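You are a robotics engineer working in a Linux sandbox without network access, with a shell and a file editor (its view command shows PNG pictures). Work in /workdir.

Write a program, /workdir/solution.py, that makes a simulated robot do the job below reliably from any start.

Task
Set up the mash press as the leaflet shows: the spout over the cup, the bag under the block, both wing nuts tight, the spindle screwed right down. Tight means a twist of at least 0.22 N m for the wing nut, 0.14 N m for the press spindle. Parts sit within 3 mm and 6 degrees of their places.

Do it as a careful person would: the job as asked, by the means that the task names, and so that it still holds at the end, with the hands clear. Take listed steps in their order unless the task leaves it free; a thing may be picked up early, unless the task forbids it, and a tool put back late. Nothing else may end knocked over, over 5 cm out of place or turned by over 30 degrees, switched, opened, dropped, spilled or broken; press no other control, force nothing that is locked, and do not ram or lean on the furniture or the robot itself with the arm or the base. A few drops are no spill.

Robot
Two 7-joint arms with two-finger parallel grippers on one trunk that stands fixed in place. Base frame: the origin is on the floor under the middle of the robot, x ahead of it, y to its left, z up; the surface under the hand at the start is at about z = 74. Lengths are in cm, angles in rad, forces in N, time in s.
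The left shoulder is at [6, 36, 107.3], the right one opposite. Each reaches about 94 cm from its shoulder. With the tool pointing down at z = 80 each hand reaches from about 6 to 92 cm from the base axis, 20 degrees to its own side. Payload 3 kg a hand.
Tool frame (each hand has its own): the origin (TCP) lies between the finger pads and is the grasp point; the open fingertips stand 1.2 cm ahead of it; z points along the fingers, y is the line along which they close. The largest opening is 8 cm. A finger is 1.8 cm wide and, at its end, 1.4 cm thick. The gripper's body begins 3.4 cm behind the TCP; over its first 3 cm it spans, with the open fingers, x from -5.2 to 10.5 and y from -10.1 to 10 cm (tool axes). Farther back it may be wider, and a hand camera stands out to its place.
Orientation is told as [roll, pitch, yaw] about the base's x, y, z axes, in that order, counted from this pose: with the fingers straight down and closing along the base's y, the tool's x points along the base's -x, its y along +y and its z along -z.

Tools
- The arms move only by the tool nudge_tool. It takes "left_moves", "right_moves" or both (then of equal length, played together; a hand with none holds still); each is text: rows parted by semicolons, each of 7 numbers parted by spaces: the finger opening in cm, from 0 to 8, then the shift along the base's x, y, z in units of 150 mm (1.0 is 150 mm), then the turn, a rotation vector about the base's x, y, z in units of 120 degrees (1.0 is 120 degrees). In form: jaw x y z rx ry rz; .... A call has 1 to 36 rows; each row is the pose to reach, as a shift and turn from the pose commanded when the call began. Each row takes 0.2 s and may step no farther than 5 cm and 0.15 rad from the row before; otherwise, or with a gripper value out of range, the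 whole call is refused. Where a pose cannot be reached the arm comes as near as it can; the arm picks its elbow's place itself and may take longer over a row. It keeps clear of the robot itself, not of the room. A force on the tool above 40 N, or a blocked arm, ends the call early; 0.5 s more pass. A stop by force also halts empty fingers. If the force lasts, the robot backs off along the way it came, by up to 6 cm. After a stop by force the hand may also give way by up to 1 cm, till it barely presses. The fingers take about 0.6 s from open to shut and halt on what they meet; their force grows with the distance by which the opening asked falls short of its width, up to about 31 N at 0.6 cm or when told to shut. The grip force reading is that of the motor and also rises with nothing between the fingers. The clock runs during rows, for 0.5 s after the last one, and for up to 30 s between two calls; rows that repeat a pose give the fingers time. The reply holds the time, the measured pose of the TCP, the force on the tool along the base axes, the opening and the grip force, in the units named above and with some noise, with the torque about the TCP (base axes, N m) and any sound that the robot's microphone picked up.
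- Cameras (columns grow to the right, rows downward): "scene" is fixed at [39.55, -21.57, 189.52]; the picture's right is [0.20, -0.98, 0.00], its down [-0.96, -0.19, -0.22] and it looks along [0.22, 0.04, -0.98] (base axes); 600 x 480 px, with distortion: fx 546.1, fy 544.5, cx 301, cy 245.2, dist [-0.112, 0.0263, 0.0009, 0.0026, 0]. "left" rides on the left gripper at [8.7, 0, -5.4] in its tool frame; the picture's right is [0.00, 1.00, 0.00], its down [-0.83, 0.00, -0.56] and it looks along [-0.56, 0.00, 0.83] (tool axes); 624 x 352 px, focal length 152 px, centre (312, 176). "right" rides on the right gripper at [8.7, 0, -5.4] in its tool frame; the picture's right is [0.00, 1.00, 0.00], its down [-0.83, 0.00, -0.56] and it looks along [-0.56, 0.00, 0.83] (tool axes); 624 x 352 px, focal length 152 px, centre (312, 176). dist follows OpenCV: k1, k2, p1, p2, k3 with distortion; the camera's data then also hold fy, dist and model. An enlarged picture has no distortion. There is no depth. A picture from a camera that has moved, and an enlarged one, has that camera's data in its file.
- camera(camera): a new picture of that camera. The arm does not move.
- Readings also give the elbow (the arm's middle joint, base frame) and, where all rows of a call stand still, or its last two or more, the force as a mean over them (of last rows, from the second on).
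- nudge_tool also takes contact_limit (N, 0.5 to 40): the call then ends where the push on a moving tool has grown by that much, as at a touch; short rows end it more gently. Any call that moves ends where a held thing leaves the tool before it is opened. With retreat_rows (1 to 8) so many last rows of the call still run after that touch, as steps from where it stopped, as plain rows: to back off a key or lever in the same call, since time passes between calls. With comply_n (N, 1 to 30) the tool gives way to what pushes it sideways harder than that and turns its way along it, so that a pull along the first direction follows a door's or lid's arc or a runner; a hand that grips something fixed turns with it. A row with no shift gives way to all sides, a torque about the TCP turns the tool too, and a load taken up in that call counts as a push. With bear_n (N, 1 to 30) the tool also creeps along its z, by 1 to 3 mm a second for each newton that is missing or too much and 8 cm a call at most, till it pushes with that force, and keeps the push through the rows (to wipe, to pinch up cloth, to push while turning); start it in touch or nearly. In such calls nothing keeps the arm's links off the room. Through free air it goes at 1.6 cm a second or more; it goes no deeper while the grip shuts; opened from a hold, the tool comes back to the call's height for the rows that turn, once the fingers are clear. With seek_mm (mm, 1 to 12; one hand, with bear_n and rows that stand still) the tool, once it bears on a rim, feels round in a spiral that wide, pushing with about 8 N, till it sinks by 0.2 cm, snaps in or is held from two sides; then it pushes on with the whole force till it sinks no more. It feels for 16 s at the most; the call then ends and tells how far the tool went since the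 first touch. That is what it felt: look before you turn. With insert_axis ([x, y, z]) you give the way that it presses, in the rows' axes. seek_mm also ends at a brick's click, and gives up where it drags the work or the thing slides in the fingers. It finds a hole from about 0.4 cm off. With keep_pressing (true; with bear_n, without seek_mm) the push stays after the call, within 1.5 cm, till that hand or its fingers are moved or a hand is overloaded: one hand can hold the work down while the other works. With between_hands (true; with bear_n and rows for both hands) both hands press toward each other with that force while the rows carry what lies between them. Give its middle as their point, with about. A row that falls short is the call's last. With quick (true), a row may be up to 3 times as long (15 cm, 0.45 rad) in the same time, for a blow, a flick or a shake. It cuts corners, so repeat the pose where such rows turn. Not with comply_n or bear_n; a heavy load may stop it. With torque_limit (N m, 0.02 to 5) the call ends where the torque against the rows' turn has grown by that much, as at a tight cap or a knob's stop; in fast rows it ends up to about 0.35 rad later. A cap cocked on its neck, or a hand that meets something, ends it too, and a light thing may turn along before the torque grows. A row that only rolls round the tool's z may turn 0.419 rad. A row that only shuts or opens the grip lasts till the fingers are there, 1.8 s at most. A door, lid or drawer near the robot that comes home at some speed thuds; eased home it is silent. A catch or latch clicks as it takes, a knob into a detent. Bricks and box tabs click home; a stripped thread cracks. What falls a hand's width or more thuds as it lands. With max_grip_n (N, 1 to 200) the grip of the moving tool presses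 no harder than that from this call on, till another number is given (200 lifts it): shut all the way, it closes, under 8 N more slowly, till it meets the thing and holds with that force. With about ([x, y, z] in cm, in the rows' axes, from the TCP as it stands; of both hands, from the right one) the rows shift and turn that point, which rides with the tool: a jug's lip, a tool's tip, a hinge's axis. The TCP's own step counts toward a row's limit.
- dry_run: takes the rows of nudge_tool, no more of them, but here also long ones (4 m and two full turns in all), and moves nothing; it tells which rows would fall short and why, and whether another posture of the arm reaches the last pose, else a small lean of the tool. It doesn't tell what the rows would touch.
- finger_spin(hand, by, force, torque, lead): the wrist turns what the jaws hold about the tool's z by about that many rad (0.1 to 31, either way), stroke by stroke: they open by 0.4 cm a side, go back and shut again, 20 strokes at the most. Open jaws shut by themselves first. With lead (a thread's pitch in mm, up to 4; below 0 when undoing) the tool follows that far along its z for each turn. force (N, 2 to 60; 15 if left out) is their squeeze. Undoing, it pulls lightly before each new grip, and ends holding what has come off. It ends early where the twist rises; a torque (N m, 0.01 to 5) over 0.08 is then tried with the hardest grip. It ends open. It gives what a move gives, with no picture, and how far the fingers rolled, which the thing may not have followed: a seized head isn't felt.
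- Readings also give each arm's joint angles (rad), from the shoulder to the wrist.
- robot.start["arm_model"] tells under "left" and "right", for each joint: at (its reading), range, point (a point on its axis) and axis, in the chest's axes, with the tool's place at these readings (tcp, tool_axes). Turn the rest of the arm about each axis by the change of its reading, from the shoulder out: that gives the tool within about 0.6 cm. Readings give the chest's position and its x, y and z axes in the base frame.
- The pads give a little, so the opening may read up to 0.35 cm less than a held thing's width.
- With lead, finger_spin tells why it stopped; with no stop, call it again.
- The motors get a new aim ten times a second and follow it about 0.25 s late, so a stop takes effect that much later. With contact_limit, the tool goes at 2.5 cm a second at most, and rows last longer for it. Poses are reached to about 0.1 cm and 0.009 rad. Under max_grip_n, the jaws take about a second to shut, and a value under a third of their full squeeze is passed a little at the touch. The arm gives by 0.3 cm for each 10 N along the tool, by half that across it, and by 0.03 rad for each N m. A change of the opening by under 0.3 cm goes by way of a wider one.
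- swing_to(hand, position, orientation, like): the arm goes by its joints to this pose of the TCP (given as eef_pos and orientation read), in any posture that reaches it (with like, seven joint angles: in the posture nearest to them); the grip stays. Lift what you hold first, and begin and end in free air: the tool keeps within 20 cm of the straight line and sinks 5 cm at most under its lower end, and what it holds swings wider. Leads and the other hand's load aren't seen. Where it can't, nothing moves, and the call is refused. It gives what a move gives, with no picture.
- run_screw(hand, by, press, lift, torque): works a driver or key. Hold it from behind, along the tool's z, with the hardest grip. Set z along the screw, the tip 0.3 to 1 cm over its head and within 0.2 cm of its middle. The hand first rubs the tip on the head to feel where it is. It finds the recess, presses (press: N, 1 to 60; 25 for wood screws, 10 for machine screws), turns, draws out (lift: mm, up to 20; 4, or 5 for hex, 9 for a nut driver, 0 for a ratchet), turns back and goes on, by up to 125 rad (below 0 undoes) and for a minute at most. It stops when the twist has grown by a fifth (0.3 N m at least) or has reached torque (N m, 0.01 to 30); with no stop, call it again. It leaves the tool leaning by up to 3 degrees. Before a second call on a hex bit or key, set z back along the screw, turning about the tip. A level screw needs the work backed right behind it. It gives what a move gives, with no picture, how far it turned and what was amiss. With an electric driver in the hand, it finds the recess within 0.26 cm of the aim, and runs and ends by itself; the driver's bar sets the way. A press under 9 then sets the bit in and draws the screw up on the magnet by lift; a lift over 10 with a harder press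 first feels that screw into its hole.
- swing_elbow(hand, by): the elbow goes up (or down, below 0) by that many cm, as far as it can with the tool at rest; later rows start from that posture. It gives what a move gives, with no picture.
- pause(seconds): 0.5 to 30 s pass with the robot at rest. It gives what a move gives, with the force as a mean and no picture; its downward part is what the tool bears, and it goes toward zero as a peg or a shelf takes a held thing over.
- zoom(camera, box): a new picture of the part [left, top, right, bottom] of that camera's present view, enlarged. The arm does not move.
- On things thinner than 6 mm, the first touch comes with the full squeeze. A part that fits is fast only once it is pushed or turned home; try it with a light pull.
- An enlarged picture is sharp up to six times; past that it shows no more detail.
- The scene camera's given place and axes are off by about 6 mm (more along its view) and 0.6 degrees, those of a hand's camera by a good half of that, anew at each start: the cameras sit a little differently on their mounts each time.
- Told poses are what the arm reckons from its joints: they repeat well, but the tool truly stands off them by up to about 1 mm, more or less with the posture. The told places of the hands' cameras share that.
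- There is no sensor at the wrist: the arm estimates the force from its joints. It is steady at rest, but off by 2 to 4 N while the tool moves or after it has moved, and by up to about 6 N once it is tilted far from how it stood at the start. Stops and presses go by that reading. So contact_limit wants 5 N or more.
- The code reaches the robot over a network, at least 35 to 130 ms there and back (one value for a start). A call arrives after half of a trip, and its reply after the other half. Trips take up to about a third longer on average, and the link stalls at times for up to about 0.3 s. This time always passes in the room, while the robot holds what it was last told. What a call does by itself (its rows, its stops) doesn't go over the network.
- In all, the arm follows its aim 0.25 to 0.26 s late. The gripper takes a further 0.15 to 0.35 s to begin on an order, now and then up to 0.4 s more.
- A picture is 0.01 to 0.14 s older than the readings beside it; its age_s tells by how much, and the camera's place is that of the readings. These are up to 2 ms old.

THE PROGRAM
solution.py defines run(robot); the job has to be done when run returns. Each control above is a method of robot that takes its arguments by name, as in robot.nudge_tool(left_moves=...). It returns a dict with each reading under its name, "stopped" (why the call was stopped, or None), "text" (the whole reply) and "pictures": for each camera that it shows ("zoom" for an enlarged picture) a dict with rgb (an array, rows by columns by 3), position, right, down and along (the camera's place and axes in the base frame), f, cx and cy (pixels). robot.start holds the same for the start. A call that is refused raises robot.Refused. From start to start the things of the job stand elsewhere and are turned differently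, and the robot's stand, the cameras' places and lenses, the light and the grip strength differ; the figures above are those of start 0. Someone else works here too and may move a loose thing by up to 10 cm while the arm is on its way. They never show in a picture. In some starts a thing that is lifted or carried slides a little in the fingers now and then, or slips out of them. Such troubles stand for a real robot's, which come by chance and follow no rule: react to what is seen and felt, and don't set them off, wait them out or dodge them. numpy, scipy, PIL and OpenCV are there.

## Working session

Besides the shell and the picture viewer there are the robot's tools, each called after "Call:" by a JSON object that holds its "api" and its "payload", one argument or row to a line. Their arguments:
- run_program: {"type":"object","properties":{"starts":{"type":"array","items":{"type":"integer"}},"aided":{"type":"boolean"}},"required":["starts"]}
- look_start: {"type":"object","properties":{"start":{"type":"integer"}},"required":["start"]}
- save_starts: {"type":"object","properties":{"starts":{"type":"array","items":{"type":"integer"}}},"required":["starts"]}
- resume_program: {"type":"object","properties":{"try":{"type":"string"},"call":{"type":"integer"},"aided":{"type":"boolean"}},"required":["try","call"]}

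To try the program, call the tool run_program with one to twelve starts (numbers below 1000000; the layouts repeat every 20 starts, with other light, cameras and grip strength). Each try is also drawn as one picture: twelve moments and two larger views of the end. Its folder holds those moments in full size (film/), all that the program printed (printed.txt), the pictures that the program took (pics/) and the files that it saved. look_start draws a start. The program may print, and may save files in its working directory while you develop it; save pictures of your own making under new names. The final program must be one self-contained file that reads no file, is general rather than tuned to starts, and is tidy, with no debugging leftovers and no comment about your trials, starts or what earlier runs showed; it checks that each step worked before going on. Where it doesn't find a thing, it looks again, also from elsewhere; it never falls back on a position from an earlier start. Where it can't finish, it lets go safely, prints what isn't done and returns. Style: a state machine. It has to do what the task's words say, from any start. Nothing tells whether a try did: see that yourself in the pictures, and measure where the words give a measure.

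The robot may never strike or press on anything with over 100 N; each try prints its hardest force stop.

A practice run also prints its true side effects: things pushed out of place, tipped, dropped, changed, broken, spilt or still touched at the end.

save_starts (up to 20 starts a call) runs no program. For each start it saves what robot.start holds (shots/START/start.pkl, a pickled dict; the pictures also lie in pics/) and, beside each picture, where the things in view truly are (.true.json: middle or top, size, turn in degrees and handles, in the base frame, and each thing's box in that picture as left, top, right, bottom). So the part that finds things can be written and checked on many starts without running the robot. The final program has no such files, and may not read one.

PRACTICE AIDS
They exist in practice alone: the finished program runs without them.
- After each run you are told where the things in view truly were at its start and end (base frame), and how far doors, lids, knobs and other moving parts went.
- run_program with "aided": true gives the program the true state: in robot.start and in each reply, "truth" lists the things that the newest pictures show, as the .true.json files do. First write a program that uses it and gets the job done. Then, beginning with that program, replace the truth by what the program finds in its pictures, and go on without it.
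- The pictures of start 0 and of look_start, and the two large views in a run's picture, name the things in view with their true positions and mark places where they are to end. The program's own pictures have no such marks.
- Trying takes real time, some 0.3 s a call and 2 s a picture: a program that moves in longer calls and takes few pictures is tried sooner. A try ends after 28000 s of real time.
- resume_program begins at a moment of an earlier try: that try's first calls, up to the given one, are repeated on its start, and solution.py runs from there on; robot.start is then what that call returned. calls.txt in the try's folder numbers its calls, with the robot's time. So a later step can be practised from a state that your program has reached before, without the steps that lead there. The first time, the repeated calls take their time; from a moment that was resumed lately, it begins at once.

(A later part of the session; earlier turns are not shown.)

Call:
{"api": "run_program", "payload": {
  "starts": [20,21,22,23,24,25],
  "aided": true
}}

```text
start 20: the program ran to its end; ended at 662 s after 231 calls; force stops 1, the hardest at 40 N; side effects: none; picture: runs/043_start20/film.png
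truly, at the start (base frame, cm): drip cup middle [55.3, -14.2, 75.8], turned -124.0 degrees; drip pan middle [48.5, 3.6, 75.0], turned -102.0 degrees; perforated barrel middle [73.6, 9.4, 77.3], turned -120.0 degrees; cassava mash bag middle [86.4, 17.8, 76.6], turned -116.0 degrees; pressing block middle [80.3, -33.4, 75.8], turned -52.0 degrees; cross beam middle [56.5, -31.0, 75.4], turned -66.0 degrees; wing nut middle [69.5, -30.9, 75.2], turned -88.0 degrees; wing nut middle [64.6, -44.7, 75.2], turned 72.0 degrees; press spindle middle [92.8, -42.0, 75.5], turned 46.0 degrees
truly, at the end (base frame, cm): drip cup middle [44.0, -13.6, 75.8], turned 93.0 degrees; drip pan middle [48.5, 3.6, 75.0], turned -102.0 degrees; perforated barrel middle [73.6, 9.4, 77.3], turned -120.0 degrees; cassava mash bag middle [48.2, -48.3, 76.6], turned 5.0 degrees; pressing block middle [80.3, -33.4, 75.8], turned -52.0 degrees; cross beam middle [56.5, -31.0, 75.4], turned -66.0 degrees; wing nut middle [69.3, -36.2, 75.2], turned 118.0 degrees; wing nut middle [63.5, -45.7, 75.2], turned 77.0 degrees; press spindle middle [92.8, -42.0, 75.5], turned 46.0 degrees
nut: it slipped from the fingers
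MESS nut PLAN setbacks 0
  first [ 63.47 -45.74  75.2 ] tilt 0.0 | true [63.5, -45.7, 75.2] yaw 77.0 tilt 0 err [-0.03 -0.04  0.  ] 
  last  [ 63.47 -45.74  75.2 ] tilt 0.0 | true [63.5, -45.7, 75.2] yaw 77.0 tilt 0 err [-0.03 -0.04  0.  ]
bag: could not carry it over
MESS bag PLAN setbacks 2
  first [63.62 11.45 76.83] tilt 89.6 | true [63.7, 11.5, 76.7] yaw -69.0 tilt 91 err [-0.08 -0.05  0.13] 
  last  [ 48.09 -48.36  76.6 ] tilt 0.0 | true [48.2, -48.3, 76.6] yaw 5.0 tilt 0 err [-0.11 -0.06  0.  ]
MESS cup PLAN setbacks 1
  first [ 47.26 -17.58  76.32] tilt 85.1 | true [47.3, -17.5, 76.2] yaw 136.0 tilt 85 err [-0.04 -0.08  0.12] 
  last  [ 43.99 -13.67  75.8 ] tilt 0.0 | true [44.0, -13.6, 75.8] yaw 93.0 tilt 0 err [-0.01 -0.07  0.  ]
nut: it slipped from the fingers
nut: could not grip it
MESS nut PLAN setbacks 1
  first [ 68.16 -34.31  75.06] tilt 89.1 | true [68.2, -34.3, 74.9] yaw 31.0 tilt 90 err [-0.04 -0.01  0.16] 
  last  [ 69.27 -36.28  75.2 ] tilt 0.0 | true [69.3, -36.2, 75.2] yaw 118.0 tilt 0 err [-0.03 -0.08  0.  ]
Not done: cup, pan, barrel, bag, block, beam, nut, nut, spindle

start 21: the program ran to its end; ended at 576 s after 209 calls; force stops 0; side effects: none; picture: runs/043_start21/film.png
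truly, at the start (base frame, cm): drip cup middle [53.7, -6.7, 75.8], turned -125.0 degrees; drip pan middle [57.1, 9.5, 75.0], turned 88.0 degrees; perforated barrel middle [77.3, -3.8, 77.3], turned -83.0 degrees; cassava mash bag middle [76.3, 6.2, 76.6], turned -91.0 degrees; pressing block middle [70.5, -39.2, 75.8], turned 10.0 degrees; cross beam middle [45.0, -40.4, 75.4], turned 20.0 degrees; wing nut middle [50.3, -27.4, 75.2], turned -40.0 degrees; wing nut middle [49.7, -50.2, 75.2], turned 173.0 degrees; press spindle middle [84.7, -48.9, 75.5], turned 81.0 degrees; new millstone middle [59.6, -62.5, 76.5], turned -80.0 degrees; spindle holder middle [73.1, -48.5, 75.8], turned -90.0 degrees; thumb nut middle [53.1, -72.5, 74.8], turned 90.0 degrees
truly, at the end (base frame, cm): drip cup middle [53.7, -6.7, 75.8], turned -125.0 degrees; drip pan middle [57.1, 9.5, 75.0], turned 88.0 degrees; perforated barrel middle [77.3, -3.8, 77.3], turned -83.0 degrees; cassava mash bag middle [44.2, 0.0, 76.6], turned 25.0 degrees; pressing block middle [61.9, -39.6, 75.8], turned -105.0 degrees; cross beam middle [44.1, -40.4, 75.4], turned 13.0 degrees; wing nut middle [50.3, -27.4, 75.2], turned -40.0 degrees; wing nut middle [49.7, -50.2, 75.2], turned 173.0 degrees; press spindle middle [84.7, -48.9, 75.5], turned 81.0 degrees
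MESS nut PLAN setbacks 0
  first None 
  last  [ 50.32 -27.38  75.2 ] tilt 0.0 | true [50.3, -27.4, 75.2] yaw -40.0 tilt 0 err [0.02 0.02 0.  ]
MESS beam PLAN setbacks 0
  first [ 44.17 -40.44  75.4 ] tilt 0.0 | true [44.1, -40.4, 75.4] yaw 13.0 tilt 0 err [ 0.07 -0.04  0.  ] 
  last  [ 44.17 -40.44  75.4 ] tilt 0.0 | true [44.1, -40.4, 75.4] yaw 13.0 tilt 0 err [ 0.07 -0.04  0.  ]
MESS block PLAN setbacks 2
  first [ 66.32 -35.47  75.64] tilt 179.8 | true [66.3, -35.5, 75.8] yaw -13.0 tilt 180 err [ 0.02  0.03 -0.16] 
  last  [ 61.89 -39.66  75.8 ] tilt 0.0 | true [61.9, -39.6, 75.8] yaw -105.0 tilt 0 err [-0.01 -0.06  0.  ]
bag: it is not where it was
bag: it is not where it was
MESS bag PLAN setbacks 3
  first [43.8   0.09 76.8 ] tilt 94.2 | true [43.8, 0.2, 76.8] yaw -19.0 tilt 93 err [ 0.   -0.11 -0.  ] 
  last  [44.28 -0.04 76.6 ] tilt 0.0 | true [44.2, 0.0, 76.6] yaw 25.0 tilt 0 err [ 0.08 -0.04  0.  ]
Not done: cup, pan, barrel, bag, block, beam, nut, nut, spindle

start 22: the program ran to its end; ended at 526 s after 187 calls; force stops 0; side effects: none; picture: runs/043_start22/film.png
truly, at the start (base frame, cm): drip cup middle [49.6, -11.8, 75.8], turned 171.0 degrees; drip pan middle [59.7, 5.5, 75.0], turned 89.0 degrees; perforated barrel middle [78.6, -8.2, 77.3], turned 154.0 degrees; cassava mash bag middle [75.4, 2.7, 76.6], turned 70.0 degrees; pressing block middle [71.0, -37.4, 75.8], turned -77.0 degrees; cross beam middle [47.4, -42.4, 75.4], turned 126.0 degrees; wing nut middle [52.7, -27.9, 75.2], turned -92.0 degrees; wing nut middle [61.5, -38.9, 75.2], turned -110.0 degrees; press spindle middle [83.1, -49.0, 75.5], turned -161.0 degrees; new millstone middle [59.6, -62.5, 76.5], turned -80.0 degrees; spindle holder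 middle [73.0, -48.5, 75.8], turned -90.0 degrees; thumb nut middle [53.1, -72.5, 74.8], turned 90.0 degrees; cracked millstone middle [74.0, -62.5, 76.5], turned -90.0 degrees
truly, at the end (base frame, cm): drip cup middle [49.6, -11.8, 75.8], turned 171.0 degrees; drip pan middle [59.7, 5.5, 75.0], turned 89.0 degrees; perforated barrel middle [32.8, 9.4, 77.5], turned 169.0 degrees; cassava mash bag middle [43.8, 11.9, 76.6], turned -11.0 degrees; pressing block middle [71.0, -37.4, 75.8], turned -77.0 degrees; cross beam middle [51.2, -40.4, 75.4], turned 66.0 degrees; wing nut middle [52.7, -27.9, 75.2], turned -92.0 degrees; wing nut middle [44.2, 0.4, 75.2], turned -45.0 degrees; press spindle middle [83.1, -49.0, 75.5], turned -161.0 degrees
MESS barrel INSPECT setbacks 0
  first None 
  last  None
MESS nut PLAN setbacks 1
  first [42.24 -0.95 75.04] tilt 89.8 | true [42.3, -0.9, 74.9] yaw -95.0 tilt 90 err [-0.06 -0.05  0.14] 
  last  [44.22  0.32 75.2 ] tilt 0.0 | true [44.2, 0.4, 75.2] yaw -45.0 tilt 0 err [ 0.02 -0.08  0.  ]
MESS bag PLAN setbacks 1
  first [46.4  13.17 76.89] tilt 90.3 | true [46.3, 13.4, 76.8] yaw -158.0 tilt 88 err [ 0.1  -0.23  0.09] 
  last  [43.84 11.83 76.6 ] tilt 0.0 | true [43.8, 11.9, 76.6] yaw -11.0 tilt 0 err [ 0.04 -0.07  0.  ]
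MESS beam PLAN setbacks 0
  first [ 51.2  -40.47  75.4 ] tilt 0.0 | true [51.2, -40.4, 75.4] yaw 66.0 tilt 0 err [ 0.   -0.07  0.  ] 
  last  [ 51.2  -40.47  75.4 ] tilt 0.0 | true [51.2, -40.4, 75.4] yaw 66.0 tilt 0 err [ 0.   -0.07  0.  ]
Not done: cup, pan, barrel, bag, block, beam, nut, nut, spindle

start 23: the program ran to its end; ended at 711 s after 285 calls; force stops 0; side effects: none; picture: runs/043_start23/film.png
truly, at the start (base frame, cm): drip cup middle [52.7, -7.2, 75.8], turned 9.0 degrees; drip pan middle [52.7, 8.5, 75.0], turned -137.0 degrees; perforated barrel middle [82.0, 4.4, 77.3], turned 77.0 degrees; cassava mash bag middle [80.6, 14.4, 76.6], turned -42.0 degrees; pressing block middle [81.2, -33.3, 75.8], turned -66.0 degrees; cross beam middle [47.6, -30.4, 75.4], turned 62.0 degrees; wing nut middle [59.3, -23.8, 75.2], turned 89.0 degrees; wing nut middle [68.2, -30.0, 75.2], turned 23.0 degrees; press spindle middle [62.8, -44.5, 75.5], turned -158.0 degrees; new millstone middle [64.6, -57.5, 76.5], turned -80.0 degrees; spindle holder middle [78.0, -43.5, 75.8], turned -90.0 degrees
truly, at the end (base frame, cm): drip cup middle [43.9, -10.1, 75.8], turned 81.0 degrees; drip pan middle [52.7, 8.5, 75.0], turned -137.0 degrees; perforated barrel middle [82.0, 4.4, 77.3], turned 77.0 degrees; cassava mash bag middle [80.6, 14.4, 76.6], turned -42.0 degrees; pressing block middle [80.7, -32.7, 75.8], turned -65.0 degrees; cross beam middle [47.8, -30.5, 75.4], turned 60.0 degrees; wing nut middle [59.3, -23.8, 75.2], turned 89.0 degrees; wing nut middle [50.3, -50.4, 75.2], turned 17.0 degrees; press spindle middle [62.8, -44.5, 75.5], turned -158.0 degrees
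MESS cup PLAN setbacks 1
  first [ 47.62 -22.19  76.28] tilt 85.4 | true [47.6, -22.1, 76.2] yaw 148.0 tilt 85 err [ 0.02 -0.09  0.08] 
  last  [ 44.03 -10.19  75.8 ] tilt 0.0 | true [43.9, -10.1, 75.8] yaw 81.0 tilt 0 err [ 0.13 -0.09  0.  ]
block: it slipped from the fingers
MESS block PLAN setbacks 0
  first [ 80.72 -32.84  75.8 ] tilt 0.0 | true [80.7, -32.7, 75.8] yaw -65.0 tilt 0 err [ 0.02 -0.14  0.  ] 
  last  [ 80.72 -32.84  75.8 ] tilt 0.0 | true [80.7, -32.7, 75.8] yaw -65.0 tilt 0 err [ 0.02 -0.14  0.  ]
nut: could not grip it
MESS nut PLAN setbacks 3
  first [ 53.43 -49.76  74.89] tilt 123.7 | true [53.3, -49.7, 74.8] yaw -77.0 tilt 123 err [ 0.13 -0.06  0.09] 
  last  [ 50.32 -50.5   75.2 ] tilt 0.0 | true [50.3, -50.4, 75.2] yaw 17.0 tilt 0 err [ 0.02 -0.1   0.  ]
barrel: could not get over it
barrel: cannot make it out
MESS barrel PLAN setbacks 1
  first [82.04  4.34 77.3 ] tilt 0.0 | true [82.0, 4.4, 77.3] yaw 77.0 tilt 0 err [ 0.04 -0.06  0.  ] 
  last  [82.04  4.34 77.3 ] tilt 0.0 | true [82.0, 4.4, 77.3] yaw 77.0 tilt 0 err [ 0.04 -0.06  0.  ]
Not done: cup, pan, barrel, bag, block, beam, nut, nut, spindle

start 24: the program ran to its end; ended at 555 s after 205 calls; force stops 0; side effects: none; picture: runs/043_start24/film.png
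truly, at the start (base frame, cm): drip cup middle [58.0, -11.4, 75.8], turned 4.0 degrees; drip pan middle [41.2, 3.2, 75.0], turned -111.0 degrees; perforated barrel middle [66.4, 9.1, 77.3], turned -99.0 degrees; cassava mash bag middle [76.1, 13.1, 76.6], turned 24.0 degrees; pressing block middle [77.6, -39.2, 75.8], turned -178.0 degrees; cross beam middle [43.4, -40.4, 75.4], turned -147.0 degrees; wing nut middle [58.8, -41.6, 75.2], turned -149.0 degrees; wing nut middle [78.0, -31.5, 75.2], turned -112.0 degrees; press spindle middle [89.5, -48.3, 75.5], turned 171.0 degrees
truly, at the end (base frame, cm): drip cup middle [43.9, -18.1, 75.8], turned 1.0 degrees; drip pan middle [41.2, 3.2, 75.0], turned -111.0 degrees; perforated barrel middle [66.4, 9.1, 77.3], turned -99.0 degrees; cassava mash bag middle [53.9, 12.4, 76.6], turned -94.0 degrees; pressing block middle [77.6, -39.2, 75.8], turned -178.0 degrees; cross beam middle [47.0, -34.5, 75.4], turned -160.0 degrees; wing nut middle [50.0, -50.8, 74.8], turned 4.0 degrees; wing nut middle [78.0, -31.5, 75.2], turned -112.0 degrees; press spindle middle [89.5, -48.3, 75.5], turned 171.0 degrees
MESS bag PLAN setbacks 1
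  first [54.46 11.62 76.84] tilt 88.3 | true [54.6, 11.5, 76.8] yaw -119.0 tilt 89 err [-0.14  0.12  0.04] 
  last  [53.94 12.46 76.6 ] tilt 0.0 | true [53.9, 12.4, 76.6] yaw -94.0 tilt 0 err [0.04 0.06 0.  ]
nut: no way to grip it
MESS nut PLAN setbacks 1
  first [ 49.98 -50.77  74.83] tilt 122.0 | true [50.0, -50.8, 74.8] yaw 4.0 tilt 123 err [-0.02  0.03  0.03] 
  last  [ 77.93 -31.43  75.2 ] tilt 0.0 | true [78.0, -31.5, 75.2] yaw -112.0 tilt 0 err [-0.07  0.07  0.  ]
MESS beam PLAN setbacks 0
  first [ 46.95 -34.49  75.4 ] tilt 0.0 | true [47.0, -34.5, 75.4] yaw -160.0 tilt 0 err [-0.05  0.01  0.  ] 
  last  [ 46.95 -34.49  75.4 ] tilt 0.0 | true [47.0, -34.5, 75.4] yaw -160.0 tilt 0 err [-0.05  0.01  0.  ]
MESS cup PLAN setbacks 1
  first [ 37.81 -17.92  76.22] tilt 85.3 | true [37.9, -17.9, 76.2] yaw 4.0 tilt 85 err [-0.09 -0.02  0.02] 
  last  [ 43.95 -18.    75.8 ] tilt 0.0 | true [43.9, -18.1, 75.8] yaw 1.0 tilt 0 err [0.05 0.1  0.  ]
Not done: cup, pan, barrel, bag, block, beam, nut, nut, spindle

start 25: the program ran to its end; ended at 883 s after 360 calls; force stops 0; side effects: none; picture: runs/043_start25/film.png
truly, at the start (base frame, cm): drip cup middle [51.6, -12.2, 75.8], turned -78.0 degrees; drip pan middle [61.0, 17.3, 75.0], turned 175.0 degrees; perforated barrel middle [69.1, 2.0, 77.3], turned 97.0 degrees; cassava mash bag middle [56.0, -2.6, 76.6], turned -26.0 degrees; pressing block middle [73.1, -39.3, 75.8], turned -79.0 degrees; cross beam middle [49.0, -39.8, 75.4], turned 154.0 degrees; wing nut middle [63.5, -39.5, 75.2], turned -146.0 degrees; wing nut middle [61.9, -51.0, 75.2], turned -37.0 degrees; press spindle middle [89.6, -49.5, 75.5], turned 30.0 degrees; new millstone middle [59.6, -62.5, 76.5], turned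 -80.0 degrees; spindle holder middle [73.1, -48.5, 75.8], turned -90.0 degrees; thumb nut middle [53.1, -72.5, 74.8], turned 90.0 degrees; cracked millstone middle [74.1, -62.5, 76.5], turned -90.0 degrees
truly, at the end (base frame, cm): drip cup middle [51.6, -12.2, 75.8], turned -78.0 degrees; drip pan middle [61.0, 17.3, 75.0], turned 175.0 degrees; perforated barrel middle [39.8, -2.5, 77.5], turned -109.0 degrees; cassava mash bag middle [56.0, -2.6, 76.6], turned -26.0 degrees; pressing block middle [45.0, -51.5, 75.8], turned -141.0 degrees; cross beam middle [49.0, -39.8, 75.4], turned 154.0 degrees; wing nut middle [44.3, 9.6, 75.2], turned -93.0 degrees; wing nut middle [61.9, -51.0, 75.2], turned -37.0 degrees; press spindle middle [89.6, -49.5, 75.5], turned 30.0 degrees
nut: could not grip it
nut: could not grip it
nut: no way to grip it
MESS nut PLAN setbacks 4
  first [45.89 10.41 74.87] tilt 122.5 | true [45.8, 10.4, 74.8] yaw 140.0 tilt 123 err [0.09 0.01 0.07] 
  last  [ 61.87 -51.01  75.2 ] tilt 0.0 | true [61.9, -51.0, 75.2] yaw -37.0 tilt 0 err [-0.03 -0.01  0.  ]
nut: no way to grip it
nut: could not grip it
MESS nut PLAN setbacks 3
  first [49.53 10.7  74.86] tilt 121.7 | true [49.5, 10.7, 74.8] yaw -78.0 tilt 123 err [ 0.03 -0.    0.06] 
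  last  [44.31  9.5  75.2 ] tilt 0.0 | true [44.3, 9.6, 75.2] yaw -93.0 tilt 0 err [ 0.01 -0.1   0.  ]
MESS block PLAN setbacks 1
  first [ 51.6  -54.67  76.26] tilt 137.1 | true [51.6, -54.7, 76.2] yaw -105.0 tilt 140 err [0.   0.03 0.06] 
  last  [ 44.98 -51.49  75.8 ] tilt 0.0 | true [45.0, -51.5, 75.8] yaw -141.0 tilt 0 err [-0.02  0.01  0.  ]
MESS barrel PLAN setbacks 0
  first [ 63.99 -78.37  77.3 ] tilt 0.0 | true [39.8, -2.5, 77.5] yaw -109.0 tilt 90 err [ 24.19 -75.87  -0.2 ] 
  last  [ 63.99 -78.37  77.3 ] tilt 0.0 | true [39.8, -2.5, 77.5] yaw -109.0 tilt 90 err [ 24.19 -75.87  -0.2 ]
Not done: cup, pan, barrel, bag, block, beam, nut, nut, spindle
```

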